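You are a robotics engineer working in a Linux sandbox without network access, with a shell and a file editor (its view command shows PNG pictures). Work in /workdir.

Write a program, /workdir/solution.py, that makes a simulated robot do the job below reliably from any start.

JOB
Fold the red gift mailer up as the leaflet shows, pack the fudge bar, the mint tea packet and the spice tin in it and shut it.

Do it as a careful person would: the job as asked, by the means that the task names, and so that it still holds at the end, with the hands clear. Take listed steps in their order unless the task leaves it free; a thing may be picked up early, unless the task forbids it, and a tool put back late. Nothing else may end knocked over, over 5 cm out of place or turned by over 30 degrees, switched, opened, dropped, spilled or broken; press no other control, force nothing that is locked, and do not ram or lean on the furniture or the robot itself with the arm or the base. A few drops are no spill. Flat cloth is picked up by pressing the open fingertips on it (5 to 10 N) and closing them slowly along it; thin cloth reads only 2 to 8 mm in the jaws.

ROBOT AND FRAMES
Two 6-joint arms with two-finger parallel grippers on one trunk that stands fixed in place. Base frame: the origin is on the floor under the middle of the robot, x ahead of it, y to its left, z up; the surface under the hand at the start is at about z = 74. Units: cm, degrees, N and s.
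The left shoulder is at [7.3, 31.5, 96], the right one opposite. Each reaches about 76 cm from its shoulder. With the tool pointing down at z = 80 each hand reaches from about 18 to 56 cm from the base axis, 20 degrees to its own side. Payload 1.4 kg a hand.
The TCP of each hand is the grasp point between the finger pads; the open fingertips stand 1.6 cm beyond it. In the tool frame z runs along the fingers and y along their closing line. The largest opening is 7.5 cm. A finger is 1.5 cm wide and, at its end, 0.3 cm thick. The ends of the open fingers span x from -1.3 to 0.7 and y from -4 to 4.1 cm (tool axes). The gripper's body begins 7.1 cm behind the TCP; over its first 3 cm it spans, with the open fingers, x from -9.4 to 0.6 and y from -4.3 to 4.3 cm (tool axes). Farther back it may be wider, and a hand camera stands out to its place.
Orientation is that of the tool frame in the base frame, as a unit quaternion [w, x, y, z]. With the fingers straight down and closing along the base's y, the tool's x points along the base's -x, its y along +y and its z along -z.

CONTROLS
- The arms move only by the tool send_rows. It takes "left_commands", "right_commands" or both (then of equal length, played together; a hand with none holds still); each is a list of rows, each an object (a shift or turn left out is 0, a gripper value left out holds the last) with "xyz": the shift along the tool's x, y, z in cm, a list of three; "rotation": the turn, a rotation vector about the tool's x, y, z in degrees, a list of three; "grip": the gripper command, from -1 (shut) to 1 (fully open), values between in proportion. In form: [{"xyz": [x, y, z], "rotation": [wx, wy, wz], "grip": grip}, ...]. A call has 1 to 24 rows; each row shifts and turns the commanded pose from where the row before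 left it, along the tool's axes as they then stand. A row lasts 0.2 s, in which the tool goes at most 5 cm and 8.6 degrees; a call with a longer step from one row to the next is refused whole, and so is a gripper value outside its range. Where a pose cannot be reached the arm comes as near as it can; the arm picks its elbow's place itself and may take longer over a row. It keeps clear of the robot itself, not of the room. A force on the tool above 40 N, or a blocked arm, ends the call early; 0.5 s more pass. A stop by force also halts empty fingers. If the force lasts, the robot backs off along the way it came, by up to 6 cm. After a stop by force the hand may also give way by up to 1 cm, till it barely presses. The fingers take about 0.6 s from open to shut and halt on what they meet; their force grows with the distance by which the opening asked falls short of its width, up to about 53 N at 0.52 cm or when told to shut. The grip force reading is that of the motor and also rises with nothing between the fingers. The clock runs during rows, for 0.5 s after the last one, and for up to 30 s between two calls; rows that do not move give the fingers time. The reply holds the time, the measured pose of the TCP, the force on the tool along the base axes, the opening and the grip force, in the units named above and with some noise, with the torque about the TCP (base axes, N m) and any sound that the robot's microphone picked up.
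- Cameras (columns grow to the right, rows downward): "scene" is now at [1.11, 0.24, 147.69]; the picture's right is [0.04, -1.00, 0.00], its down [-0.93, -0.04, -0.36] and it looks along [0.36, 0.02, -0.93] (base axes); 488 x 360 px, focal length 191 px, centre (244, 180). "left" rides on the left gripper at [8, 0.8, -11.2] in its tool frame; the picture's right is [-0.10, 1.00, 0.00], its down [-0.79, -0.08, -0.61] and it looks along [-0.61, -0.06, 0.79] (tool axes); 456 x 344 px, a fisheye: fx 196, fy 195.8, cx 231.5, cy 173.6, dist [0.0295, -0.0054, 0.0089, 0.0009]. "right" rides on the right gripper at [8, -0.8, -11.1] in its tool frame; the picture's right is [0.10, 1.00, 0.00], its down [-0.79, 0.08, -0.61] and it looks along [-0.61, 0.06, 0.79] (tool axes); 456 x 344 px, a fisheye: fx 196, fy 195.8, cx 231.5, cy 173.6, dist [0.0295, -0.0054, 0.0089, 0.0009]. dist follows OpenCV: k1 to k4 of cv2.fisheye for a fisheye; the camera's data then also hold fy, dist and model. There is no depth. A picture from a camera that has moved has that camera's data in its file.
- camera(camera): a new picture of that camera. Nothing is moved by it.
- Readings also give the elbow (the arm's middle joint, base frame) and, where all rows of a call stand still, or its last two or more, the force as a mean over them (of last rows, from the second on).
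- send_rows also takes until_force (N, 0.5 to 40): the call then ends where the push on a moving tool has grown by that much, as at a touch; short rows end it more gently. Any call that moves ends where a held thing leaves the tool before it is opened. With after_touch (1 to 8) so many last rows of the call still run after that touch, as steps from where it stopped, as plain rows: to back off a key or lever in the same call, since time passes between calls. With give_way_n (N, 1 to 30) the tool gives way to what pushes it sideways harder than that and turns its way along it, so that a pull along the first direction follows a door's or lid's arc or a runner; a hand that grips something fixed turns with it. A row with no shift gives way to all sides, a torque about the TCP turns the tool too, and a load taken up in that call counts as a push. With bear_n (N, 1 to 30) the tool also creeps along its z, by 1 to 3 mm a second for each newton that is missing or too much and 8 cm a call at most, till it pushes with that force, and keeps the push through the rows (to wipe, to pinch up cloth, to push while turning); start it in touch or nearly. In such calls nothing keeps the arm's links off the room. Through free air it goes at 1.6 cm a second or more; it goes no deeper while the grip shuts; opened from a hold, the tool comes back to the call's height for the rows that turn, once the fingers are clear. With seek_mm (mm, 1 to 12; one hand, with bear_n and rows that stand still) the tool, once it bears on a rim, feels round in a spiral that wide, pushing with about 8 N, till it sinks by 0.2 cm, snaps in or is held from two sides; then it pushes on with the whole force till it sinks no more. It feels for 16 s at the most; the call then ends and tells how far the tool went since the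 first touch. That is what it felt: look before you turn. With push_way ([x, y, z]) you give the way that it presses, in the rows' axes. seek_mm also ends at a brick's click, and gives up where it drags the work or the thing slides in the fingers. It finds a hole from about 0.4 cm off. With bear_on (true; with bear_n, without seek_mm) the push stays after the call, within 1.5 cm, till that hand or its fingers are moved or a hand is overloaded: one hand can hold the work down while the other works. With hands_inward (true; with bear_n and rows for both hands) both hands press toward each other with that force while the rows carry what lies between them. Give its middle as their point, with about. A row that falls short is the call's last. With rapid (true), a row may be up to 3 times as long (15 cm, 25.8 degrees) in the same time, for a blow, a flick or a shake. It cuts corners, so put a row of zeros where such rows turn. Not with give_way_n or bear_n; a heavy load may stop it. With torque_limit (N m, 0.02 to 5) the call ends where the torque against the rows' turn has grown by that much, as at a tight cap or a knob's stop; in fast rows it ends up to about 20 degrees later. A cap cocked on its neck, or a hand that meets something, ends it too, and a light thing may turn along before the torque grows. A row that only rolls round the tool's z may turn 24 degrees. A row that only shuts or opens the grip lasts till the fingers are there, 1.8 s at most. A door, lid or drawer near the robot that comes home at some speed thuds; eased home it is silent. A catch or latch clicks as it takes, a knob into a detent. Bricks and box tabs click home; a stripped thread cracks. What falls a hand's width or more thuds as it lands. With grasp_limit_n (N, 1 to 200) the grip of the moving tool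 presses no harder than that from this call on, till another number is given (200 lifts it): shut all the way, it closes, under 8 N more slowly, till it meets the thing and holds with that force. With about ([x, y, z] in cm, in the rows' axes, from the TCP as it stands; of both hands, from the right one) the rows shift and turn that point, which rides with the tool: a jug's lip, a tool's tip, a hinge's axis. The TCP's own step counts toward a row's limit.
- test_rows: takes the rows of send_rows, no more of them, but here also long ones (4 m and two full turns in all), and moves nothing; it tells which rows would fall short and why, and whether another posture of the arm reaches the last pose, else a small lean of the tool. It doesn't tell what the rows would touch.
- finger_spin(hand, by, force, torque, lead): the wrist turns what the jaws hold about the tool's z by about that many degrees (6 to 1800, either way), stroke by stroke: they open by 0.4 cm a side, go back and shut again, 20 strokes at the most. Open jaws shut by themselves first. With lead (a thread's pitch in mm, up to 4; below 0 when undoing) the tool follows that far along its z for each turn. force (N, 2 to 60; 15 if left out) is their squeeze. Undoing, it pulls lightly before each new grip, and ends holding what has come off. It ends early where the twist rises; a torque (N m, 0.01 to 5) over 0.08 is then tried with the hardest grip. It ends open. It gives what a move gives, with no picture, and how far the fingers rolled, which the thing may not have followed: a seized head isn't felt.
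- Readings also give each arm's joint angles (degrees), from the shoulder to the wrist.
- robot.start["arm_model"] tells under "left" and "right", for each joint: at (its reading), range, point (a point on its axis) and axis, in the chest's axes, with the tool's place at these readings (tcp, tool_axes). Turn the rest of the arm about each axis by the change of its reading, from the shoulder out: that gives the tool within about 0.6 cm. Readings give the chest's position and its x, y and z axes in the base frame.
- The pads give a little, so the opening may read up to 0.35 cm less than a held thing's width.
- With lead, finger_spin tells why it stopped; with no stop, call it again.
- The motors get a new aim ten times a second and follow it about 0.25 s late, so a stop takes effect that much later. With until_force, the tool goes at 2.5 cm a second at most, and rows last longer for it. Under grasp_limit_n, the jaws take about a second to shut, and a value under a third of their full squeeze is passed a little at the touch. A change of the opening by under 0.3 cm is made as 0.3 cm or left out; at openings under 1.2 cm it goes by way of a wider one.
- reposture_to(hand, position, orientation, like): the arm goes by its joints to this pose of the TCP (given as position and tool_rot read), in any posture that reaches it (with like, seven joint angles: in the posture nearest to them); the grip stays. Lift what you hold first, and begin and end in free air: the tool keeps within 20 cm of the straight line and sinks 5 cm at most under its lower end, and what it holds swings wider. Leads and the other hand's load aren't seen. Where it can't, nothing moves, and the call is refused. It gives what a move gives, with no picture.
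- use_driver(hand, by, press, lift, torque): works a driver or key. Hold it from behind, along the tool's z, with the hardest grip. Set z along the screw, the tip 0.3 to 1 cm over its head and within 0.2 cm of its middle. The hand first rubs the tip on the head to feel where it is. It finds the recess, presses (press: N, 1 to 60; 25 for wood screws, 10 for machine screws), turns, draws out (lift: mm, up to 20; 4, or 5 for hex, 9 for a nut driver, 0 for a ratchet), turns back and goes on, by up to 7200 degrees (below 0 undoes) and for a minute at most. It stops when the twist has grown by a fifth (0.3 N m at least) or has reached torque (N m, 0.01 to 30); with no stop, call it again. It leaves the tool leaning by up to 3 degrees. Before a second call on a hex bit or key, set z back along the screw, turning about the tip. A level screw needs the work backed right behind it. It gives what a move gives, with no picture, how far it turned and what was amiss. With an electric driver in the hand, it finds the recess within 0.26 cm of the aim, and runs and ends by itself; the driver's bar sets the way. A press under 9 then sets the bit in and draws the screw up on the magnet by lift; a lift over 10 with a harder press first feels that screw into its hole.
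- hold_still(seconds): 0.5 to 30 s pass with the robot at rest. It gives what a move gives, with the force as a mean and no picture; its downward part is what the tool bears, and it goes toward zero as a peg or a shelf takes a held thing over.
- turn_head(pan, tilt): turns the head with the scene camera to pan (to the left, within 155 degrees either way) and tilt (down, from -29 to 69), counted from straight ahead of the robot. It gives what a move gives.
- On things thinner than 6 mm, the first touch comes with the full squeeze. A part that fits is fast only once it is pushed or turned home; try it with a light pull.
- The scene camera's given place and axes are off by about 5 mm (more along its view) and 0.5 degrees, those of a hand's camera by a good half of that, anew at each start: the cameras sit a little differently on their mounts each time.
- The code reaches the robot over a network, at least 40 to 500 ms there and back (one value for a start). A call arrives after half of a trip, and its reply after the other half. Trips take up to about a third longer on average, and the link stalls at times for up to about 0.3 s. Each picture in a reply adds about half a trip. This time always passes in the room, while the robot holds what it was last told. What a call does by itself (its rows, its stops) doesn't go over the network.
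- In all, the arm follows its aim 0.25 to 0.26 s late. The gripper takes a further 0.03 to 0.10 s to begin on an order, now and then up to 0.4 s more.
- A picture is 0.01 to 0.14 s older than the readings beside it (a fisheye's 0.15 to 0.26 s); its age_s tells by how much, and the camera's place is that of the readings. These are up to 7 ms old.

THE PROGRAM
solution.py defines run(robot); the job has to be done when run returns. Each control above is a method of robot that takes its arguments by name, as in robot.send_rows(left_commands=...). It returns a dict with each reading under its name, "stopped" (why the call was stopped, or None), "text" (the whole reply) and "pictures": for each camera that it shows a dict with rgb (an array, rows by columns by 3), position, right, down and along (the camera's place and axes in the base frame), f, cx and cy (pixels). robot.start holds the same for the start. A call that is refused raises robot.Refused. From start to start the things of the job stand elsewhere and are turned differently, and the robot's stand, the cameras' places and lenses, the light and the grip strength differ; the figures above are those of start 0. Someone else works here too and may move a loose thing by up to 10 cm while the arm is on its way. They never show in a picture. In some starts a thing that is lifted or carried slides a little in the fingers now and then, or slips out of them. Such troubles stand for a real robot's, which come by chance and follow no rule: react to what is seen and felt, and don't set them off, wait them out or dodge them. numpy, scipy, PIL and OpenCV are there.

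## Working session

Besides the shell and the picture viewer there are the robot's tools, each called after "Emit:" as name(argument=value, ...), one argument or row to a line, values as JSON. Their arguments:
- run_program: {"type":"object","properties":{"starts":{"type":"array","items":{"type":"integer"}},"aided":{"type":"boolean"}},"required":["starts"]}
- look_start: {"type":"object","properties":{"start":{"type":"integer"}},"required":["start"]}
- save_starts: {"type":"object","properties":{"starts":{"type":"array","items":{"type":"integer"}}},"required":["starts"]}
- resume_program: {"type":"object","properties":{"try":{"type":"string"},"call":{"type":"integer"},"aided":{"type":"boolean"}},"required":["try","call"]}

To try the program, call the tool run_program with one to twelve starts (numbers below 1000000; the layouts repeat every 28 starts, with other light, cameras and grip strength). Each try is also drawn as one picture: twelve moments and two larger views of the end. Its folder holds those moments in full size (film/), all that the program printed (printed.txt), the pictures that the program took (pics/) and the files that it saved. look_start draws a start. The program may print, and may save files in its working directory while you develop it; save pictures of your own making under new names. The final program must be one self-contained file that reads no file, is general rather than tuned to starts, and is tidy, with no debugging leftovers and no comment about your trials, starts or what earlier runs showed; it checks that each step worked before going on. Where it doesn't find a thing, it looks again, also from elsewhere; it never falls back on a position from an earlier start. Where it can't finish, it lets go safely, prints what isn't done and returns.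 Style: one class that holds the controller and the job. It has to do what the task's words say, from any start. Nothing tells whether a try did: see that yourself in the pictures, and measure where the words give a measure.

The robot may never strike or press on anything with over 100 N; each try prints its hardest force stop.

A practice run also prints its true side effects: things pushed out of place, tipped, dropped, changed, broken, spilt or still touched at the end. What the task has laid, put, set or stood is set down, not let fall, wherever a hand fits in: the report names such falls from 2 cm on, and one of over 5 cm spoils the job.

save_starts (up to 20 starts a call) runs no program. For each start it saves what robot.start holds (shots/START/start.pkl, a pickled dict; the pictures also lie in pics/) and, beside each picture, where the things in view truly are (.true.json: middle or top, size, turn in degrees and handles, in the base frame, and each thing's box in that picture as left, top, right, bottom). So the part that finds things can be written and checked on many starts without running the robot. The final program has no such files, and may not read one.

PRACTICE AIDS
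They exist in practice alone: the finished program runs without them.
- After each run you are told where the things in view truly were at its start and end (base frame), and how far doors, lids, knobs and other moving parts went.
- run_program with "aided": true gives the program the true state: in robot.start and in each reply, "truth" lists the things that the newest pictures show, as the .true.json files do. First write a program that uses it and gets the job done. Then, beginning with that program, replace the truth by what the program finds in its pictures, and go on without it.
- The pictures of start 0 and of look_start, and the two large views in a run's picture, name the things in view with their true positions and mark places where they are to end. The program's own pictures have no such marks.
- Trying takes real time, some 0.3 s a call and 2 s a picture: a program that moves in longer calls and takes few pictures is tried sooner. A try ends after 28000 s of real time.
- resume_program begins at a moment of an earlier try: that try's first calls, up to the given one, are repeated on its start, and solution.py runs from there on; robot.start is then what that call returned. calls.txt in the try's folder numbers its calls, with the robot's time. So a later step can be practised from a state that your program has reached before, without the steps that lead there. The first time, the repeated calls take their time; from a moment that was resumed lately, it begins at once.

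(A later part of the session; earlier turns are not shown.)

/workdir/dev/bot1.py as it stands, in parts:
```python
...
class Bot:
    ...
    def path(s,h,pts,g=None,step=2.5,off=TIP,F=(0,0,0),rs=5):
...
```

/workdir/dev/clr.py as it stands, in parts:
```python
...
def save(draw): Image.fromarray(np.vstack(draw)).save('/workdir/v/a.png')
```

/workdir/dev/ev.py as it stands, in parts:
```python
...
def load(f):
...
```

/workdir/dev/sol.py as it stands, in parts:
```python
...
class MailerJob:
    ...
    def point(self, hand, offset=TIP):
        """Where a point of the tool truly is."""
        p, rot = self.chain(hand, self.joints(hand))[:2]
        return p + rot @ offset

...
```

Emit:
run_program(
  starts=[96,97,98,99,100,101,102,103,104,105],
  aided=false,
)

```text
start 96: the program ran to its end; ended at 1006 s after 618 calls; force stops 0; side effects: none; picture: runs/108_start96/film.png
truly, at the start (base frame, cm): red gift mailer middle [42.2, 1.8, 74.1], turned -96.0 degrees; fudge bar middle [56.1, 19.9, 74.9], turned 15.0 degrees; red gift mailer inside top [42.6, 1.8, 74.3], turned -96.0 degrees; mint tea packet middle [46.1, 33.8, 74.9], turned 78.0 degrees; spice tin middle [44.4, -36.0, 74.9], turned -123.0 degrees; red gift mailer left front ear middle [34.3, 14.2, 74.1], turned to -0.0 degrees (shut 90.0, open 0.0); red gift mailer right wall top middle [40.5, -15.1, 74.1], turned to 0.0 degrees (shut 90.0, open 0.0); red gift mailer right inner wall middle [40.1, -19.0, 74.1], turned to 0.0 degrees (shut 90.0, open 0.0); red gift mailer right outer wall middle [40.9, -11.1, 74.1], turned to -0.0 degrees (shut 90.0, open 0.0); red gift mailer right front ear middle [31.9, -8.7, 74.1], turned to -0.0 degrees (shut 90.0, open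 0.0); red gift mailer left wall top middle [44.0, 18.7, 74.1], turned to 0.0 degrees (shut 90.0, open 0.0); red gift mailer left outer wall middle [43.6, 14.7, 74.1], turned to -0.0 degrees (shut 90.0, open 0.0); red gift mailer left inner wall middle [44.4, 22.6, 74.1], turned to 0.0 degrees (shut 90.0, open 0.0); red gift mailer right back ear middle [50.1, -10.6, 74.1], turned to 0.0 degrees (shut 90.0, open 0.0); red gift mailer front wall middle [33.0, 2.8, 74.1], turned to -0.0 degrees (shut 90.0, open 0.0); red gift mailer left back ear middle [52.5, 12.3, 74.1], turned to 0.0 degrees (shut 90.0, open 0.0)
truly, at the end (base frame, cm): red gift mailer middle [39.9, -0.6, 74.1], turned -90.0 degrees; red gift mailer right wall top middle [40.0, -9.6, 81.5], turned to 80.6 degrees (shut 90.0, open 0.0); red gift mailer left wall top middle [39.9, 8.4, 81.5], turned to 80.2 degrees (shut 90.0, open 0.0); red gift mailer right outer wall middle [40.0, -10.0, 77.8], turned to 89.7 degrees (shut 90.0, open 0.0); red gift mailer left outer wall middle [39.9, 8.7, 77.8], turned to 89.7 degrees (shut 90.0, open 0.0); red gift mailer right inner wall middle [40.0, -9.2, 78.0], turned to 98.8 degrees (shut 90.0, open 0.0); red gift mailer left inner wall middle [39.9, 8.0, 78.0], turned to 99.2 degrees (shut 90.0, open 0.0); red gift mailer right lid wing middle [40.1, -8.3, 78.5], turned to 100.0 degrees (shut 90.0, open 0.0); red gift mailer left lid wing middle [40.1, 7.3, 78.5], turned to 97.1 degrees (shut 90.0, open 0.0)
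truly, parts that move: red gift mailer left front ear turns from 90 (shut) to 0 (open) degrees: -0 at the start, -7.3 to 156 on the way, 89.5 at the end; red gift mailer right wall top turns from 90 (shut) to 0 (open) degrees: 0 at the start, -1.1 to 98.4 on the way, 80.6 at the end; red gift mailer right inner wall turns from 90 (shut) to 0 (open) degrees: 0 at the start, -0.8 to 110.9 on the way, 98.8 at the end; red gift mailer right outer wall turns from 90 (shut) to 0 (open) degrees: -0 at the start, -1.5 to 90.5 on the way, 89.7 at the end; red gift mailer right front ear turns from 90 (shut) to 0 (open) degrees: -0 at the start, -7.3 to 151.7 on the way, 89.5 at the end; red gift mailer left wall top turns from 90 (shut) to 0 (open) degrees: 0 at the start, -0.2 to 97.8 on the way, 80.2 at the end; red gift mailer left outer wall turns from 90 (shut) to 0 (open) degrees: -0 at the start, -0 to 90.4 on the way, 89.7 at the end; red gift mailer left inner wall turns from 90 (shut) to 0 (open) degrees: 0 at the start, 0 to 108.9 on the way, 99.2 at the end

start 97: the program ran to its end; ended at 1053 s after 602 calls; force stops 0; side effects: none; picture: runs/108_start97/film.png
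truly, at the start (base frame, cm): red gift mailer middle [43.7, 0.6, 74.1], turned -97.0 degrees; fudge bar middle [65.7, 34.7, 74.9], turned -103.0 degrees; red gift mailer inside top [44.1, 0.5, 74.3], turned -97.0 degrees; mint tea packet middle [52.9, 32.2, 74.9], turned 35.0 degrees; spice tin middle [55.1, -17.4, 74.9], turned -122.0 degrees; red gift mailer right front ear middle [33.2, -9.7, 74.1], turned to -0.0 degrees (shut 90.0, open 0.0); red gift mailer right outer wall middle [42.2, -12.3, 74.1], turned to -0.0 degrees (shut 90.0, open 0.0); red gift mailer left inner wall middle [46.3, 21.3, 74.1], turned to 0.0 degrees (shut 90.0, open 0.0); red gift mailer right wall top middle [41.7, -16.3, 74.1], turned to 0.0 degrees (shut 90.0, open 0.0); red gift mailer left wall top middle [45.8, 17.4, 74.1], turned to 0.0 degrees (shut 90.0, open 0.0); red gift mailer left front ear middle [36.1, 13.1, 74.1], turned to -0.0 degrees (shut 90.0, open 0.0); red gift mailer front wall middle [34.5, 1.7, 74.1], turned to -0.0 degrees (shut 90.0, open 0.0); red gift mailer right inner wall middle [41.2, -20.2, 74.1], turned to 0.0 degrees (shut 90.0, open 0.0); red gift mailer left outer wall middle [45.3, 13.5, 74.1], turned to -0.0 degrees (shut 90.0, open 0.0); red gift mailer right back ear middle [51.4, -12.0, 74.1], turned to 0.0 degrees (shut 90.0, open 0.0); red gift mailer left back ear middle [54.2, 10.9, 74.1], turned to 0.0 degrees (shut 90.0, open 0.0)
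truly, at the end (base frame, cm): red gift mailer middle [49.7, 0.8, 74.1], turned -55.0 degrees; red gift mailer left wall top middle [44.5, 8.1, 81.5], turned to 81.2 degrees (shut 90.0, open 0.0); red gift mailer left outer wall middle [44.3, 8.4, 77.8], turned to 89.7 degrees (shut 90.0, open 0.0); red gift mailer left lid wing middle [44.9, 6.9, 82.6], turned to 99.9 degrees (shut 90.0, open 0.0); red gift mailer left inner wall middle [44.7, 7.8, 78.0], turned to 98.2 degrees (shut 90.0, open 0.0); red gift mailer tuck flap middle [44.9, -2.6, 86.2], turned to 71.5 degrees (shut 90.0, open 0.0)
truly, parts that move: red gift mailer right front ear turns from 90 (shut) to 0 (open) degrees: -0 at the start, -10.1 to 154.4 on the way, 89.5 at the end; red gift mailer right outer wall turns from 90 (shut) to 0 (open) degrees: -0 at the start, -1.8 to 90.6 on the way, 89.7 at the end; red gift mailer left inner wall turns from 90 (shut) to 0 (open) degrees: 0 at the start, 0 to 108.2 on the way, 98.2 at the end; red gift mailer right wall top turns from 90 (shut) to 0 (open) degrees: 0 at the start, -1.2 to 97.8 on the way, 80.4 at the end; red gift mailer left wall top turns from 90 (shut) to 0 (open) degrees: 0 at the start, -0.1 to 97.8 on the way, 81.2 at the end; red gift mailer left front ear turns from 90 (shut) to 0 (open) degrees: -0 at the start, -10.1 to 159.4 on the way, 89.6 at the end; red gift mailer front wall turns from 90 (shut) to 0 (open) degrees: -0 at the start, -0 to 140 on the way, 90.7 at the end; red gift mailer right inner wall turns from 90 (shut) to 0 (open) degrees: 0 at the start, -0.9 to 111.3 on the way, 99 at the end
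Stopped because the lid is not shut. Not done: shut the lid.

start 98: the program ran to its end; ended at 1088 s after 591 calls; force stops 0; side effects: none; picture: runs/108_start98/film.png
truly, at the start (base frame, cm): red gift mailer middle [35.0, 14.7, 74.1], turned -106.0 degrees; fudge bar middle [50.7, 35.3, 74.9], turned 100.0 degrees; red gift mailer inside top [35.4, 14.6, 74.3], turned -106.0 degrees; mint tea packet middle [60.4, 35.7, 74.9], turned -116.0 degrees; spice tin middle [54.7, -12.0, 74.9], turned -172.0 degrees; red gift mailer right inner wall middle [29.3, -5.4, 74.1], turned to 0.0 degrees (shut 90.0, open 0.0); red gift mailer right wall top middle [30.4, -1.6, 74.1], turned to 0.0 degrees (shut 90.0, open 0.0); red gift mailer right outer wall middle [31.5, 2.2, 74.1], turned to -0.0 degrees (shut 90.0, open 0.0); red gift mailer right front ear middle [23.1, 6.1, 74.1], turned to -0.0 degrees (shut 90.0, open 0.0); red gift mailer right back ear middle [40.7, 1.2, 74.1], turned to 0.0 degrees (shut 90.0, open 0.0); red gift mailer left front ear middle [29.3, 28.3, 74.1], turned to -0.0 degrees (shut 90.0, open 0.0); red gift mailer front wall middle [26.1, 17.3, 74.1], turned to -0.0 degrees (shut 90.0, open 0.0); red gift mailer left outer wall middle [38.5, 27.3, 74.1], turned to -0.0 degrees (shut 90.0, open 0.0); red gift mailer left wall top middle [39.6, 31.1, 74.1], turned to 0.0 degrees (shut 90.0, open 0.0); red gift mailer back wall middle [44.0, 12.2, 74.1], turned to -0.0 degrees (shut 90.0, open 0.0); red gift mailer right lid wing middle [49.7, -0.8, 74.1], turned to 0.0 degrees (shut 90.0, open 0.0)
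truly, at the end (base frame, cm): red gift mailer middle [39.7, -0.9, 74.1], turned -89.0 degrees; red gift mailer right wall top middle [39.8, -9.9, 81.5], turned to 80.7 degrees (shut 90.0, open 0.0); red gift mailer right outer wall middle [39.8, -10.2, 77.8], turned to 89.7 degrees (shut 90.0, open 0.0); red gift mailer right inner wall middle [39.8, -9.5, 78.0], turned to 98.7 degrees (shut 90.0, open 0.0); red gift mailer left wall top middle [39.5, 8.1, 81.5], turned to 80.5 degrees (shut 90.0, open 0.0); red gift mailer right lid wing middle [40.0, -8.7, 78.5], turned to 97.7 degrees (shut 90.0, open 0.0); red gift mailer left outer wall middle [39.5, 8.5, 77.8], turned to 89.7 degrees (shut 90.0, open 0.0); red gift mailer left inner wall middle [39.5, 7.8, 78.0], turned to 98.9 degrees (shut 90.0, open 0.0); red gift mailer left lid wing middle [39.7, 6.8, 78.6], turned to 100.2 degrees (shut 90.0, open 0.0)
truly, parts that move: red gift mailer right inner wall turns from 90 (shut) to 0 (open) degrees: 0 at the start, -0.2 to 110.9 on the way, 98.7 at the end; red gift mailer right wall top turns from 90 (shut) to 0 (open) degrees: 0 at the start, -0.2 to 99.2 on the way, 80.7 at the end; red gift mailer right outer wall turns from 90 (shut) to 0 (open) degrees: -0 at the start, -0 to 90.4 on the way, 89.7 at the end; red gift mailer right front ear turns from 90 (shut) to 0 (open) degrees: -0 at the start, -9.9 to 153.4 on the way, 89.5 at the end; red gift mailer right back ear turns from 90 (shut) to 0 (open) degrees: 0 at the start, -75.9 to 147.3 on the way, 89.5 at the end; red gift mailer left front ear turns from 90 (shut) to 0 (open) degrees: -0 at the start, -9.9 to 156.9 on the way, 89.5 at the end; red gift mailer front wall turns from 90 (shut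) to 0 (open) degrees: -0 at the start, -0 to 139.9 on the way, 89.4 at the end; red gift mailer left outer wall turns from 90 (shut) to 0 (open) degrees: -0 at the start, -1.6 to 90.7 on the way, 89.7 at the end

start 99: the program ran to its end; ended at 1139 s after 646 calls; force stops 0; side effects: none; picture: runs/108_start99/film.png
truly, at the start (base frame, cm): red gift mailer middle [46.0, -11.8, 74.1], turned -16.0 degrees; fudge bar middle [48.9, 29.1, 74.9], turned 6.0 degrees; red gift mailer inside top [46.1, -11.4, 74.3], turned -16.0 degrees; mint tea packet middle [29.6, 7.9, 74.9], turned -122.0 degrees; spice tin middle [40.5, -31.5, 74.9], turned 31.0 degrees; red gift mailer left front ear middle [32.4, -17.3, 74.1], turned to -0.0 degrees (shut 90.0, open 0.0); red gift mailer left inner wall middle [26.0, -5.9, 74.1], turned to 0.0 degrees (shut 90.0, open 0.0); red gift mailer front wall middle [43.4, -20.7, 74.1], turned to 0.0 degrees (shut 90.0, open 0.0); red gift mailer left back ear middle [37.6, 0.2, 74.1], turned to 0.0 degrees (shut 90.0, open 0.0); red gift mailer left wall top middle [29.7, -7.0, 74.1], turned to 0.0 degrees (shut 90.0, open 0.0); red gift mailer left lid wing middle [40.8, 8.9, 74.1], turned to 0.0 degrees (shut 90.0, open 0.0); red gift mailer left outer wall middle [33.6, -8.1, 74.1], turned to -0.0 degrees (shut 90.0, open 0.0); red gift mailer right front ear middle [54.5, -23.8, 74.1], turned to -0.0 degrees (shut 90.0, open 0.0); red gift mailer back wall middle [48.7, -2.9, 74.1], turned to -0.0 degrees (shut 90.0, open 0.0); red gift mailer lid middle [51.2, 5.9, 74.1], turned to -0.0 degrees (shut 90.0, open 0.0); red gift mailer right outer wall middle [58.5, -15.5, 74.1], turned to -0.0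 degrees (shut 90.0, open 0.0)
truly, at the end (base frame, cm): red gift mailer middle [39.6, 1.3, 74.1], turned -85.0 degrees; red gift mailer right wall top middle [40.3, -7.7, 81.5], turned to 80.3 degrees (shut 90.0, open 0.0); red gift mailer right outer wall middle [40.4, -8.0, 77.8], turned to 89.7 degrees (shut 90.0, open 0.0); red gift mailer left wall top middle [38.9, 10.3, 81.5], turned to 80.4 degrees (shut 90.0, open 0.0); red gift mailer right inner wall middle [40.3, -7.3, 78.0], turned to 99.0 degrees (shut 90.0, open 0.0); red gift mailer left outer wall middle [38.9, 10.6, 77.8], turned to 89.7 degrees (shut 90.0, open 0.0); red gift mailer right lid wing middle [40.4, -6.4, 78.6], turned to 100.9 degrees (shut 90.0, open 0.0); red gift mailer left inner wall middle [38.9, 9.9, 78.0], turned to 99.0 degrees (shut 90.0, open 0.0); red gift mailer left lid wing middle [39.2, 9.2, 78.5], turned to 96.7 degrees (shut 90.0, open 0.0)
truly, parts that move: red gift mailer left front ear turns from 90 (shut) to 0 (open) degrees: -0 at the start, -7.5 to 163.6 on the way, 89.5 at the end; red gift mailer left inner wall turns from 90 (shut) to 0 (open) degrees: 0 at the start, -0.1 to 110.4 on the way, 99 at the end; red gift mailer front wall turns from 90 (shut) to 0 (open) degrees: 0 at the start, 0 to 138.8 on the way, 89.4 at the end; red gift mailer left back ear turns from 90 (shut) to 0 (open) degrees: 0 at the start, -77.1 to 159.3 on the way, 89.5 at the end; red gift mailer left wall top turns from 90 (shut) to 0 (open) degrees: 0 at the start, -1.7 to 98 on the way, 80.4 at the end; red gift mailer left lid wing turns from 90 (shut) to 0 (open) degrees: 0 at the start, -26.9 to 165.3 on the way, 96.7 at the end; red gift mailer left outer wall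 turns from 90 (shut) to 0 (open) degrees: -0 at the start, -0 to 90.4 on the way, 89.7 at the end; red gift mailer right front ear turns from 90 (shut) to 0 (open) degrees: -0 at the start, -7.5 to 153.6 on the way, 89.5 at the end

start 100: the program ran to its end; ended at 938 s after 556 calls; force stops 0; side effects: none; picture: runs/108_start100/film.png
truly, at the start (base frame, cm): red gift mailer middle [37.8, 9.6, 74.1], turned -97.0 degrees; fudge bar middle [30.8, 50.4, 74.9], turned -177.0 degrees; red gift mailer inside top [38.2, 9.5, 74.3], turned -97.0 degrees; mint tea packet middle [35.8, 40.0, 74.9], turned -134.0 degrees; spice tin middle [39.6, -28.1, 74.9], turned 44.0 degrees; red gift mailer left front ear middle [30.1, 22.1, 74.1], turned to -0.0 degrees (shut 90.0, open 0.0); red gift mailer left wall top middle [39.9, 26.4, 74.1], turned to 0.0 degrees (shut 90.0, open 0.0); red gift mailer left inner wall middle [40.3, 30.3, 74.1], turned to 0.0 degrees (shut 90.0, open 0.0); red gift mailer left outer wall middle [39.4, 22.5, 74.1], turned to -0.0 degrees (shut 90.0, open 0.0); red gift mailer front wall middle [28.6, 10.7, 74.1], turned to 0.0 degrees (shut 90.0, open 0.0); red gift mailer right inner wall middle [35.2, -11.2, 74.1], turned to 0.0 degrees (shut 90.0, open 0.0); red gift mailer left back ear middle [48.3, 19.9, 74.1], turned to 0.0 degrees (shut 90.0, open 0.0); red gift mailer right wall top middle [35.7, -7.3, 74.1], turned to 0.0 degrees (shut 90.0, open 0.0); red gift mailer back wall middle [47.0, 8.4, 74.1], turned to -0.0 degrees (shut 90.0, open 0.0); red gift mailer right front ear middle [27.3, -0.7, 74.1], turned to -0.0 degrees (shut 90.0, open 0.0); red gift mailer right outer wall middle [36.2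, -3.3, 74.1], turned to -0.0 degrees (shut 90.0, open 0.0)
truly, at the end (base frame, cm): red gift mailer middle [39.9, 0.2, 74.1], turned -89.0 degrees; red gift mailer left wall top middle [39.8, 9.2, 81.5], turned to 80.3 degrees (shut 90.0, open 0.0); red gift mailer right wall top middle [40.1, -8.8, 81.5], turned to 80.2 degrees (shut 90.0, open 0.0); red gift mailer left outer wall middle [39.7, 9.6, 77.8], turned to 89.7 degrees (shut 90.0, open 0.0); red gift mailer right outer wall middle [40.1, -9.1, 77.8], turned to 89.7 degrees (shut 90.0, open 0.0); red gift mailer left inner wall middle [39.8, 8.8, 78.0], turned to 99.1 degrees (shut 90.0, open 0.0); red gift mailer right inner wall middle [40.1, -8.4, 78.0], turned to 99.2 degrees (shut 90.0, open 0.0); red gift mailer right lid wing middle [40.3, -7.6, 78.5], turned to 97.3 degrees (shut 90.0, open 0.0); red gift mailer left lid wing middle [40.0, 8.0, 78.5], turned to 99.4 degrees (shut 90.0, open 0.0)
truly, parts that move: red gift mailer left front ear turns from 90 (shut) to 0 (open) degrees: -0 at the start, -10.3 to 161 on the way, 89.5 at the end; red gift mailer left wall top turns from 90 (shut) to 0 (open) degrees: 0 at the start, -0.8 to 97.8 on the way, 80.3 at the end; red gift mailer left inner wall turns from 90 (shut) to 0 (open) degrees: 0 at the start, -0.6 to 111.4 on the way, 99.1 at the end; red gift mailer left outer wall turns from 90 (shut) to 0 (open) degrees: -0 at the start, -0 to 90.4 on the way, 89.7 at the end; red gift mailer front wall turns from 90 (shut) to 0 (open) degrees: 0 at the start, 0 to 140.1 on the way, 89.4 at the end; red gift mailer right inner wall turns from 90 (shut) to 0 (open) degrees: 0 at the start, 0 to 108.7 on the way, 99.2 at the end; red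 gift mailer left back ear turns from 90 (shut) to 0 (open) degrees: 0 at the start, -75.5 to 151.8 on the way, 89.5 at the end; red gift mailer right wall top turns from 90 (shut) to 0 (open) degrees: 0 at the start, -0.3 to 92 on the way, 80.2 at the end

start 101: the program ran to its end; ended at 1039 s after 553 calls; force stops 0; side effects: none; picture: runs/108_start101/film.png
truly, at the start (base frame, cm): red gift mailer middle [33.9, 2.5, 74.1], turned -74.0 degrees; fudge bar middle [33.1, 42.0, 74.9], turned -168.0 degrees; red gift mailer inside top [34.3, 2.6, 74.3], turned -74.0 degrees; mint tea packet middle [41.7, 28.3, 74.9], turned -42.0 degrees; spice tin middle [51.1, -27.2, 74.9], turned -121.0 degrees; red gift mailer right front ear middle [28.3, -11.1, 74.1], turned to -0.0 degrees (shut 90.0, open 0.0); red gift mailer right outer wall middle [37.5, -10.0, 74.1], turned to -0.0 degrees (shut 90.0, open 0.0); red gift mailer right wall top middle [38.7, -13.8, 74.1], turned to 0.0 degrees (shut 90.0, open 0.0); red gift mailer left inner wall middle [28.0, 22.6, 74.1], turned to 0.0 degrees (shut 90.0, open 0.0); red gift mailer left wall top middle [29.1, 18.8, 74.1], turned to 0.0 degrees (shut 90.0, open 0.0); red gift mailer right inner wall middle [39.8, -17.5, 74.1], turned to 0.0 degrees (shut 90.0, open 0.0); red gift mailer front wall middle [25.0, -0.1, 74.1], turned to -0.0 degrees (shut 90.0, open 0.0); red gift mailer right back ear middle [45.9, -6.0, 74.1], turned to 0.0 degrees (shut 90.0, open 0.0); red gift mailer left outer wall middle [30.2, 15.0, 74.1], turned to -0.0 degrees (shut 90.0, open 0.0); red gift mailer left back ear middle [39.5, 16.1, 74.1], turned to 0.0 degrees (shut 90.0, open 0.0); red gift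 mailer back wall middle [42.8, 5.1, 74.1], turned to -0.0 degrees (shut 90.0, open 0.0)
truly, at the end (base frame, cm): red gift mailer middle [41.1, 0.0, 74.1], turned -87.0 degrees; red gift mailer right wall top middle [41.5, -9.0, 81.5], turned to 80.6 degrees (shut 90.0, open 0.0); red gift mailer right outer wall middle [41.5, -9.3, 77.8], turned to 89.7 degrees (shut 90.0, open 0.0); red gift mailer right inner wall middle [41.5, -8.6, 78.0], turned to 98.7 degrees (shut 90.0, open 0.0); red gift mailer left wall top middle [40.7, 9.1, 81.5], turned to 80.9 degrees (shut 90.0, open 0.0); red gift mailer right lid wing middle [41.6, -7.6, 78.6], turned to 101.0 degrees (shut 90.0, open 0.0); red gift mailer left outer wall middle [40.7, 9.4, 77.8], turned to 89.7 degrees (shut 90.0, open 0.0); red gift mailer left inner wall middle [40.7, 8.7, 78.0], turned to 98.4 degrees (shut 90.0, open 0.0); red gift mailer left lid wing middle [40.9, 7.9, 78.5], turned to 98.2 degrees (shut 90.0, open 0.0)
truly, parts that move: red gift mailer right front ear turns from 90 (shut) to 0 (open) degrees: -0 at the start, -8.3 to 157.4 on the way, 89.5 at the end; red gift mailer right outer wall turns from 90 (shut) to 0 (open) degrees: -0 at the start, -0 to 90.4 on the way, 89.7 at the end; red gift mailer right wall top turns from 90 (shut) to 0 (open) degrees: 0 at the start, 0 to 99.3 on the way, 80.6 at the end; red gift mailer left inner wall turns from 90 (shut) to 0 (open) degrees: 0 at the start, -0.9 to 108.5 on the way, 98.4 at the end; red gift mailer left wall top turns from 90 (shut) to 0 (open) degrees: 0 at the start, -1.2 to 98.2 on the way, 80.9 at the end; red gift mailer right inner wall turns from 90 (shut) to 0 (open) degrees: 0 at the start, 0 to 110.6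 on the way, 98.7 at the end; red gift mailer front wall turns from 90 (shut) to 0 (open) degrees: -0 at the start, -0 to 139.1 on the way, 89.4 at the end; red gift mailer right back ear turns from 90 (shut) to 0 (open) degrees: 0 at the start, -73.4 to 150 on the way, 89.5 at the end

start 102: the program ran to its end; ended at 1227 s after 658 calls; force stops 0; side effects: none; picture: runs/108_start102/film.png
truly, at the start (base frame, cm): red gift mailer middle [42.0, 1.5, 74.1], turned -97.0 degrees; fudge bar middle [62.2, 35.2, 74.9], turned -135.0 degrees; red gift mailer inside top [42.4, 1.4, 74.3], turned -97.0 degrees; mint tea packet middle [60.9, 22.5, 74.9], turned -63.0 degrees; spice tin middle [42.2, -44.5, 74.9], turned 39.0 degrees; red gift mailer right front ear middle [31.6, -8.9, 74.1], turned to -0.0 degrees (shut 90.0, open 0.0); red gift mailer right outer wall middle [40.5, -11.4, 74.1], turned to -0.0 degrees (shut 90.0, open 0.0); red gift mailer right wall top middle [40.1, -15.4, 74.1], turned to 0.0 degrees (shut 90.0, open 0.0); red gift mailer right inner wall middle [39.6, -19.3, 74.1], turned to 0.0 degrees (shut 90.0, open 0.0); red gift mailer front wall middle [32.8, 2.6, 74.1], turned to -0.0 degrees (shut 90.0, open 0.0); red gift mailer right back ear middle [49.8, -11.0, 74.1], turned to 0.0 degrees (shut 90.0, open 0.0); red gift mailer back wall middle [51.3, 0.4, 74.1], turned to -0.0 degrees (shut 90.0, open 0.0); red gift mailer left front ear middle [34.3, 14.0, 74.1], turned to -0.0 degrees (shut 90.0, open 0.0); red gift mailer right lid wing middle [59.0, -11.5, 74.1], turned to 0.0 degrees (shut 90.0, open 0.0); red gift mailer left outer wall middle [43.5, 14.4, 74.1], turned to -0.0 degrees (shut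 90.0, open 0.0); red gift mailer lid middle [60.4, -0.6, 74.1], turned to -0.0 degrees (shut 90.0, open 0.0)
truly, at the end (base frame, cm): red gift mailer middle [38.8, -0.2, 74.1], turned -89.0 degrees; red gift mailer right wall top middle [38.9, -9.2, 81.5], turned to 80.5 degrees (shut 90.0, open 0.0); red gift mailer right outer wall middle [38.9, -9.6, 77.8], turned to 89.7 degrees (shut 90.0, open 0.0); red gift mailer left wall top middle [38.8, 8.8, 81.5], turned to 80.0 degrees (shut 90.0, open 0.0); red gift mailer right inner wall middle [38.9, -8.9, 78.0], turned to 98.8 degrees (shut 90.0, open 0.0); red gift mailer right lid wing middle [39.1, -7.9, 78.6], turned to 100.7 degrees (shut 90.0, open 0.0); red gift mailer left outer wall middle [38.7, 9.1, 77.8], turned to 89.7 degrees (shut 90.0, open 0.0); red gift mailer left inner wall middle [38.8, 8.4, 78.0], turned to 99.3 degrees (shut 90.0, open 0.0); red gift mailer left lid wing middle [39.0, 7.4, 78.6], turned to 101.7 degrees (shut 90.0, open 0.0)
truly, parts that move: red gift mailer right front ear turns from 90 (shut) to 0 (open) degrees: -0 at the start, -11.4 to 156.1 on the way, 89.5 at the end; red gift mailer right outer wall turns from 90 (shut) to 0 (open) degrees: -0 at the start, -1.7 to 90.7 on the way, 89.7 at the end; red gift mailer right wall top turns from 90 (shut) to 0 (open) degrees: 0 at the start, -1.6 to 97.7 on the way, 80.5 at the end; red gift mailer right inner wall turns from 90 (shut) to 0 (open) degrees: 0 at the start, 0 to 111.5 on the way, 98.8 at the end; red gift mailer front wall turns from 90 (shut) to 0 (open) degrees: -0 at the start, -14.8 to 140.6 on the way, 89.4 at the end; red gift mailer right back ear turns from 90 (shut) to 0 (open) degrees: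 0 at the start, -45.9 to 154.5 on the way, 89.5 at the end; red gift mailer back wall turns from 90 (shut) to 0 (open) degrees: -0 at the start, -0 to 161.7 on the way, 90.9 at the end; red gift mailer left front ear turns from 90 (shut) to 0 (open) degrees: -0 at the start, -11.4 to 157.4 on the way, 89.5 at the end

start 103: the program ran to its end; ended at 1224 s after 588 calls; force stops 0; side effects: none; picture: runs/108_start103/film.png
truly, at the start (base frame, cm): red gift mailer middle [46.7, 1.3, 74.1], turned 160.0 degrees; fudge bar middle [40.2, 31.7, 74.9], turned -108.0 degrees; red gift mailer inside top [46.6, 0.9, 74.3], turned 160.0 degrees; mint tea packet middle [64.6, 36.3, 74.9], turned 26.0 degrees; spice tin middle [50.9, -30.6, 74.9], turned -4.0 degrees; red gift mailer right front ear middle [39.0, 13.9, 74.1], turned to -0.0 degrees (shut 90.0, open 0.0); red gift mailer right lid wing middle [30.1, -12.2, 74.1], turned to 0.0 degrees (shut 90.0, open 0.0); red gift mailer right inner wall middle [27.1, 8.5, 74.1], turned to 0.0 degrees (shut 90.0, open 0.0); red gift mailer right wall top middle [30.8, 7.2, 74.1], turned to 0.0 degrees (shut 90.0, open 0.0); red gift mailer right back ear middle [32.7, -3.3, 74.1], turned to 0.0 degrees (shut 90.0, open 0.0); red gift mailer right outer wall middle [34.5, 5.8, 74.1], turned to -0.0 degrees (shut 90.0, open 0.0); red gift mailer front wall middle [49.9, 10.0, 74.1], turned to 0.0 degrees (shut 90.0, open 0.0); red gift mailer lid middle [40.3, -16.0, 74.1], turned to -0.0 degrees (shut 90.0, open 0.0); red gift mailer back wall middle [43.5, -7.4, 74.1], turned to -0.0 degrees (shut 90.0, open 0.0); red gift mailer tuck flap middle [37.3, -24.2, 74.1], turned to -0.0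 degrees (shut 90.0, open 0.0); red gift mailer left lid wing middle [50.6, -19.7, 74.1], turned to 0.0 degrees (shut 90.0, open 0.0)
truly, at the end (base frame, cm): red gift mailer middle [40.5, 0.2, 74.1], turned -88.0 degrees; red gift mailer right wall top middle [40.7, -8.9, 81.5], turned to 80.3 degrees (shut 90.0, open 0.0); red gift mailer left wall top middle [40.2, 9.2, 81.5], turned to 80.5 degrees (shut 90.0, open 0.0); red gift mailer right outer wall middle [40.8, -9.2, 77.8], turned to 89.7 degrees (shut 90.0, open 0.0); red gift mailer left outer wall middle [40.2, 9.5, 77.8], turned to 89.7 degrees (shut 90.0, open 0.0); red gift mailer right inner wall middle [40.7, -8.5, 78.0], turned to 99.0 degrees (shut 90.0, open 0.0); red gift mailer left inner wall middle [40.2, 8.8, 78.0], turned to 98.8 degrees (shut 90.0, open 0.0); red gift mailer right lid wing middle [40.9, -7.5, 78.6], turned to 101.1 degrees (shut 90.0, open 0.0); red gift mailer left lid wing middle [40.5, 8.0, 78.5], turned to 98.8 degrees (shut 90.0, open 0.0)
truly, parts that move: red gift mailer right front ear turns from 90 (shut) to 0 (open) degrees: -0 at the start, -5.9 to 158.4 on the way, 89.5 at the end; red gift mailer right lid wing turns from 90 (shut) to 0 (open) degrees: 0 at the start, 0 to 172 on the way, 101.1 at the end; red gift mailer right inner wall turns from 90 (shut) to 0 (open) degrees: 0 at the start, 0 to 111.3 on the way, 99 at the end; red gift mailer right wall top turns from 90 (shut) to 0 (open) degrees: 0 at the start, -0.4 to 97.5 on the way, 80.3 at the end; red gift mailer right back ear turns from 90 (shut) to 0 (open) degrees: 0 at the start, -44.4 to 158.7 on the way, 89.5 at the end; red gift mailer right outer wall turns from 90 (shut) to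 0 (open) degrees: -0 at the start, -1.7 to 90.6 on the way, 89.7 at the end; red gift mailer front wall turns from 90 (shut) to 0 (open) degrees: 0 at the start, 0 to 138 on the way, 89.4 at the end; red gift mailer lid turns from 90 (shut) to 0 (open) degrees: -0 at the start, -45.7 to 91.5 on the way, 91.5 at the end

start 104: the program ran to its end; ended at 947 s after 576 calls; force stops 0; side effects: none; picture: runs/108_start104/film.png
truly, at the start (base frame, cm): red gift mailer middle [38.2, 6.9, 74.1], turned -80.0 degrees; fudge bar middle [50.4, 51.1, 74.9], turned -28.0 degrees; red gift mailer inside top [38.6, 7.0, 74.3], turned -80.0 degrees; mint tea packet middle [41.6, 39.3, 74.9], turned 45.0 degrees; spice tin middle [49.2, -27.5, 74.9], turned 59.0 degrees; red gift mailer left inner wall middle [34.7, 27.5, 74.1], turned to 0.0 degrees (shut 90.0, open 0.0); red gift mailer left wall top middle [35.3, 23.6, 74.1], turned to 0.0 degrees (shut 90.0, open 0.0); red gift mailer left outer wall middle [36.0, 19.7, 74.1], turned to -0.0 degrees (shut 90.0, open 0.0); red gift mailer left front ear middle [27.2, 16.7, 74.1], turned to -0.0 degrees (shut 90.0, open 0.0); red gift mailer left back ear middle [45.3, 19.8, 74.1], turned to 0.0 degrees (shut 90.0, open 0.0); red gift mailer right inner wall middle [41.8, -13.7, 74.1], turned to 0.0 degrees (shut 90.0, open 0.0); red gift mailer left lid wing middle [54.5, 20.8, 74.1], turned to 0.0 degrees (shut 90.0, open 0.0); red gift mailer front wall middle [29.1, 5.3, 74.1], turned to -0.0 degrees (shut 90.0, open 0.0); red gift mailer right wall top middle [41.1, -9.8, 74.1], turned to 0.0 degrees (shut 90.0, open 0.0); red gift mailer back wall middle [47.4, 8.5, 74.1], turned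 to -0.0 degrees (shut 90.0, open 0.0); red gift mailer right outer wall middle [40.5, -5.9, 74.1], turned to -0.0 degrees (shut 90.0, open 0.0)
truly, at the end (base frame, cm): red gift mailer middle [39.8, 0.0, 74.1], turned -91.0 degrees; red gift mailer right wall top middle [39.6, -9.1, 81.5], turned to 80.4 degrees (shut 90.0, open 0.0); red gift mailer left wall top middle [40.0, 9.0, 81.5], turned to 80.7 degrees (shut 90.0, open 0.0); red gift mailer right outer wall middle [39.6, -9.4, 77.8], turned to 89.7 degrees (shut 90.0, open 0.0); red gift mailer right inner wall middle [39.6, -8.7, 78.0], turned to 98.9 degrees (shut 90.0, open 0.0); red gift mailer left outer wall middle [40.0, 9.3, 77.8], turned to 89.7 degrees (shut 90.0, open 0.0); red gift mailer left inner wall middle [39.9, 8.6, 78.0], turned to 98.7 degrees (shut 90.0, open 0.0); red gift mailer right lid wing middle [39.8, -7.7, 78.6], turned to 100.8 degrees (shut 90.0, open 0.0); red gift mailer left lid wing middle [40.1, 7.8, 78.5], turned to 98.5 degrees (shut 90.0, open 0.0)
truly, parts that move: red gift mailer left inner wall turns from 90 (shut) to 0 (open) degrees: 0 at the start, -0.9 to 110.6 on the way, 98.7 at the end; red gift mailer left wall top turns from 90 (shut) to 0 (open) degrees: 0 at the start, -1.2 to 99.5 on the way, 80.7 at the end; red gift mailer left outer wall turns from 90 (shut) to 0 (open) degrees: -0 at the start, -0 to 90.4 on the way, 89.7 at the end; red gift mailer left front ear turns from 90 (shut) to 0 (open) degrees: -0 at the start, -8.1 to 156.5 on the way, 89.5 at the end; red gift mailer left back ear turns from 90 (shut) to 0 (open) degrees: 0 at the start, -74.1 to 149.2 on the way, 89.5 at the end; red gift mailer right inner wall turns from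 90 (shut) to 0 (open) degrees: 0 at the start, -0.7 to 110.9 on the way, 98.9 at the end; red gift mailer left lid wing turns from 90 (shut) to 0 (open) degrees: 0 at the start, -24.5 to 166.8 on the way, 98.5 at the end; red gift mailer front wall turns from 90 (shut) to 0 (open) degrees: -0 at the start, -0 to 139.1 on the way, 89.4 at the end

start 105: the program ran to its end; ended at 910 s after 561 calls; force stops 0; side effects: none; picture: runs/108_start105/film.png
truly, at the start (base frame, cm): red gift mailer middle [42.2, 3.8, 74.1], turned -107.0 degrees; fudge bar middle [56.5, 41.3, 74.9], turned -113.0 degrees; red gift mailer inside top [42.6, 3.7, 74.3], turned -107.0 degrees; mint tea packet middle [59.8, 29.4, 74.9], turned -4.0 degrees; spice tin middle [44.1, -35.5, 74.9], turned -90.0 degrees; red gift mailer left front ear middle [36.7, 17.5, 74.1], turned to -0.0 degrees (shut 90.0, open 0.0); red gift mailer right front ear middle [30.2, -4.6, 74.1], turned to -0.0 degrees (shut 90.0, open 0.0); red gift mailer right wall top middle [37.4, -12.4, 74.1], turned to 0.0 degrees (shut 90.0, open 0.0); red gift mailer right outer wall middle [38.5, -8.6, 74.1], turned to -0.0 degrees (shut 90.0, open 0.0); red gift mailer right inner wall middle [36.3, -16.2, 74.1], turned to 0.0 degrees (shut 90.0, open 0.0); red gift mailer left outer wall middle [45.9, 16.3, 74.1], turned to -0.0 degrees (shut 90.0, open 0.0); red gift mailer front wall middle [33.3, 6.5, 74.1], turned to -0.0 degrees (shut 90.0, open 0.0); red gift mailer left wall top middle [47.0, 20.1, 74.1], turned to 0.0 degrees (shut 90.0, open 0.0); red gift mailer left inner wall middle [48.2, 23.9, 74.1], turned to 0.0 degrees (shut 90.0, open 0.0); red gift mailer right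 back ear middle [47.7, -9.8, 74.1], turned to 0.0 degrees (shut 90.0, open 0.0); red gift mailer left back ear middle [54.3, 12.3, 74.1], turned to 0.0 degrees (shut 90.0, open 0.0)
truly, at the end (base frame, cm): red gift mailer middle [40.6, 0.3, 74.1], turned -87.0 degrees; red gift mailer right wall top middle [41.1, -8.7, 81.5], turned to 80.7 degrees (shut 90.0, open 0.0); red gift mailer left wall top middle [40.0, 9.3, 81.5], turned to 80.4 degrees (shut 90.0, open 0.0); red gift mailer right outer wall middle [41.1, -9.1, 77.8], turned to 89.7 degrees (shut 90.0, open 0.0); red gift mailer right inner wall middle [41.1, -8.3, 78.0], turned to 98.6 degrees (shut 90.0, open 0.0); red gift mailer left outer wall middle [40.0, 9.6, 77.8], turned to 89.7 degrees (shut 90.0, open 0.0); red gift mailer right lid wing middle [41.2, -7.5, 78.5], turned to 98.3 degrees (shut 90.0, open 0.0); red gift mailer left inner wall middle [40.0, 8.9, 78.0], turned to 98.9 degrees (shut 90.0, open 0.0); red gift mailer left lid wing middle [40.3, 8.1, 78.5], turned to 97.5 degrees (shut 90.0, open 0.0)
truly, parts that move: red gift mailer left front ear turns from 90 (shut) to 0 (open) degrees: -0 at the start, -9.7 to 157.7 on the way, 89.5 at the end; red gift mailer right front ear turns from 90 (shut) to 0 (open) degrees: -0 at the start, -9.7 to 156.2 on the way, 89.5 at the end; red gift mailer right wall top turns from 90 (shut) to 0 (open) degrees: 0 at the start, -0.9 to 98.5 on the way, 80.7 at the end; red gift mailer right outer wall turns from 90 (shut) to 0 (open) degrees: -0 at the start, -0 to 90.4 on the way, 89.7 at the end; red gift mailer right inner wall turns from 90 (shut) to 0 (open) degrees: 0 at the start, -0.8 to 110.6 on the way, 98.6 at the end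; red gift mailer left outer wall turns from 90 (shut) to 0 (open) degrees: -0 at the start, -1.6 to 90.5 on the way, 89.7 at the end; red gift mailer front wall turns from 90 (shut) to 0 (open) degrees: -0 at the start, -0.1 to 139.8 on the way, 89.4 at the end; red gift mailer left wall top turns from 90 (shut) to 0 (open) degrees: 0 at the start, -0.6 to 97.2 on the way, 80.4 at the end
```

```bash
cd /workdir; for d in $(ls -d runs/108_*); do echo $d $(tail -1 $d/calls.txt) "|" $(cat $d/printed.txt | head -3); done
```

```text
runs/108_start100 556 938.3 s send_rows |
runs/108_start101 553 1039.3 s send_rows |
runs/108_start102 658 1226.5 s send_rows |
runs/108_start103 588 1224.2 s send_rows |
runs/108_start104 576 947.1 s send_rows |
runs/108_start105 561 909.8 s send_rows |
runs/108_start96 618 1006.2 s send_rows |
runs/108_start97 602 1052.9 s camera | Stopped because the lid is not shut. Not done: shut the lid.
runs/108_start98 591 1088.2 s send_rows |
runs/108_start99 646 1139.3 s send_rows |
```

```bash
cd /workdir; cmp solution.py v/final_108.py && echo same; ls runs/108_start97/film; python3 - <<'E'
from PIL import Image, ImageDraw
import glob
W=None
ds=[f'runs/108_start{n}' for n in range(96,106)]
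for i,d in enumerate(ds):
    im=Image.open(d+'/film.png').convert('RGB')
    if i==0: print(im.size)
    f=sorted(glob.glob(d+'/film/*.png'))[-1]; im=Image.open(f).convert('RGB')
    if W is None: w,h=400,int(400*im.size[1]/im.size[0]); W=Image.new('RGB',(w*4,h*3)); print(im.size)
    im=im.resize((w,h)); ImageDraw.Draw(im).text((4,4),d[-8:],fill=(255,255,0)); W.paste(im,((i%4)*w,(i//4)*h))
W.save('ends108.png')
E
```

```text
same
00_0s.png
01_112s.png
02_297s.png
03_384s.png
04_582s.png
05_673s.png
06_803s.png
07_881s.png
08_952s.png
09_1014s.png
10_1052s.png
11_1053s.png
(1280, 1000)
(640, 400)
```

View /workdir/ends108.png

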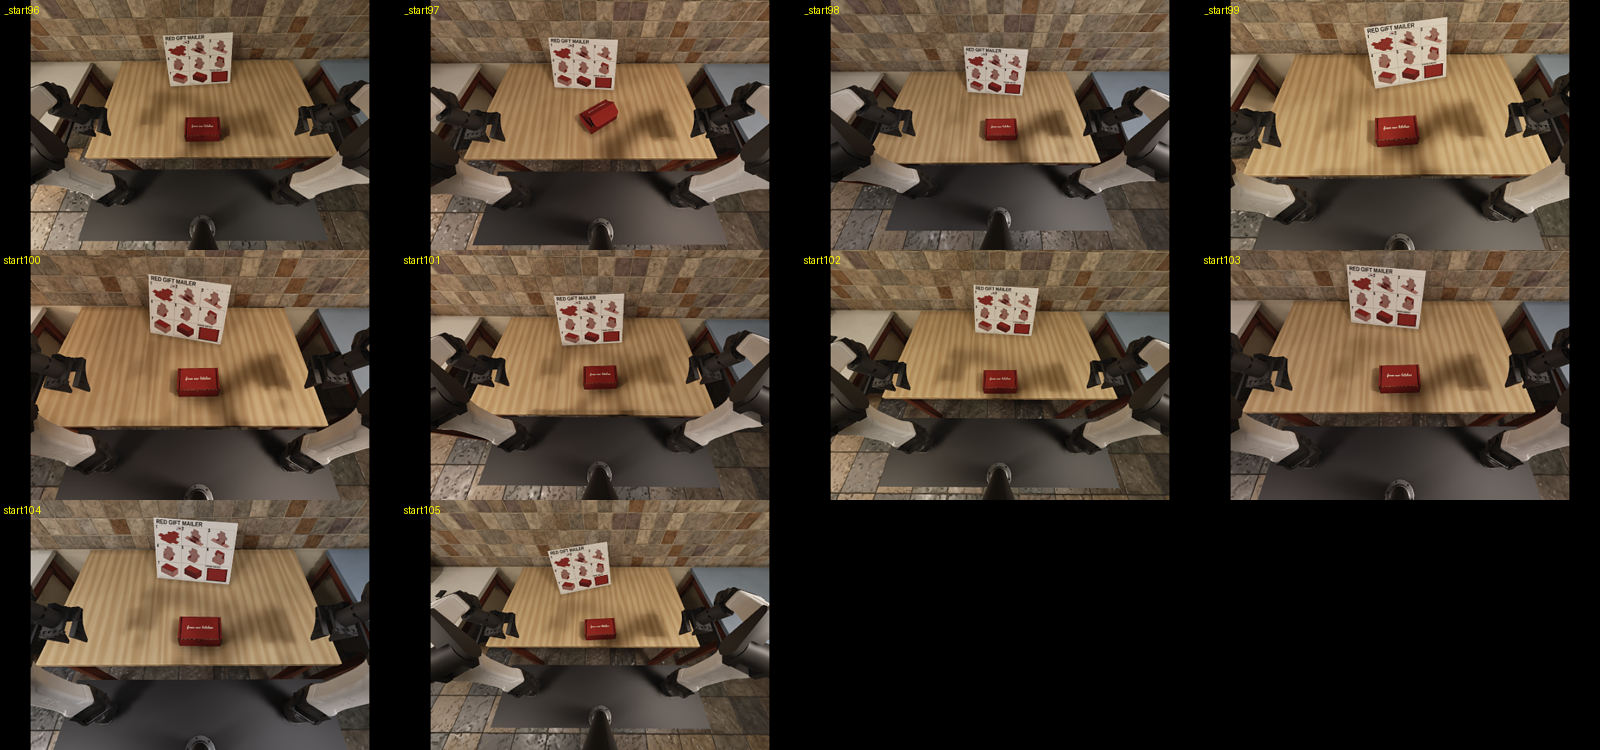

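View /workdir/runs/108_start97/film.png

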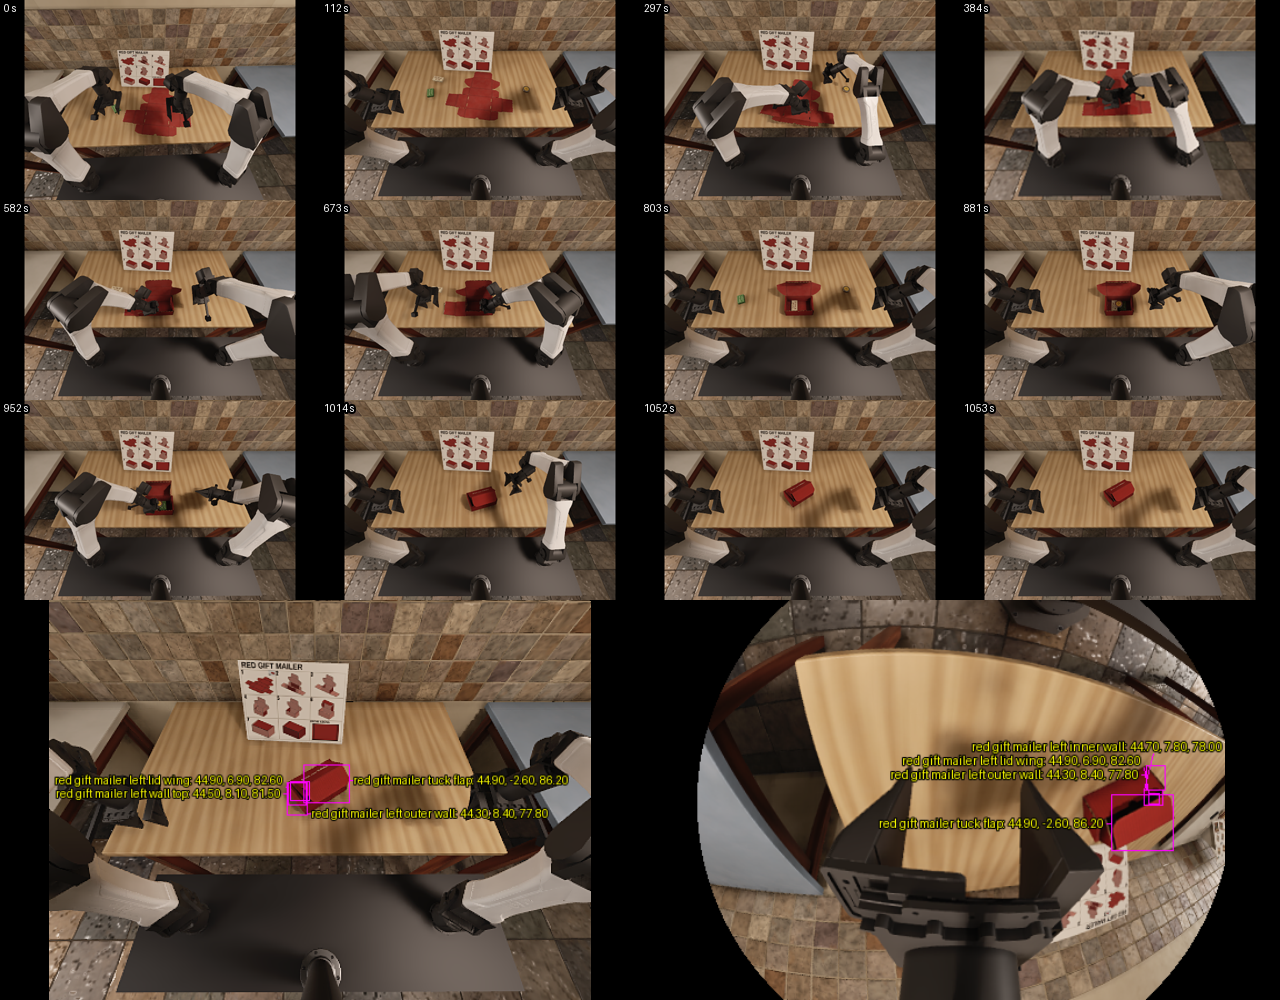

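```bash
cd /workdir; python3 - <<'E'
from PIL import Image, ImageDraw
import glob, json, os, numpy as np
W=Image.new('RGB',(300*5,300*2))
for i,n in enumerate(range(96,106)):
    fs=sorted(glob.glob(f'runs/108_start{n}/pics/*_scene.png'),key=lambda f:int(os.path.basename(f).split('_')[0]))[-16:]
    best=None
    for f in fs:
        c=json.load(open(f[:-4]+'.json')); d=np.array([41,0,76])-c['position']; z=d@c['along']
        u,v=c['cx']+c['f']*(d@c['right'])/z,c['cy']+c['f']*(d@c['down'])/z
        im=Image.open(f).convert('RGB'); a=np.array(im.crop((u-20,v-14,u+20,v+14))).astype(int)
        green=((a[...,1]>a[...,0]+12)&(a[...,1]>a[...,2]+8)).sum(); yellow=((a[...,1]>.7*a[...,0])&(a[...,2]<.35*a[...,1])&(a[...,1]>50)).sum()
        s=min(green,25)+2*min(yellow,20)
        if best is None or s>best[0]: best=s,im.crop((u-38,v-42,u+38,v+34)),f
    im=best[1].resize((300,300),Image.LANCZOS).point(lambda p:255*(p/255)**.75); ImageDraw.Draw(im).text((4,4),f'{n} {os.path.basename(best[2])}',fill=(255,255,0)); W.paste(im,((i%5)*300,(i//5)*300))
W.save('packed108.png')
E
```

```text
(no output)
```

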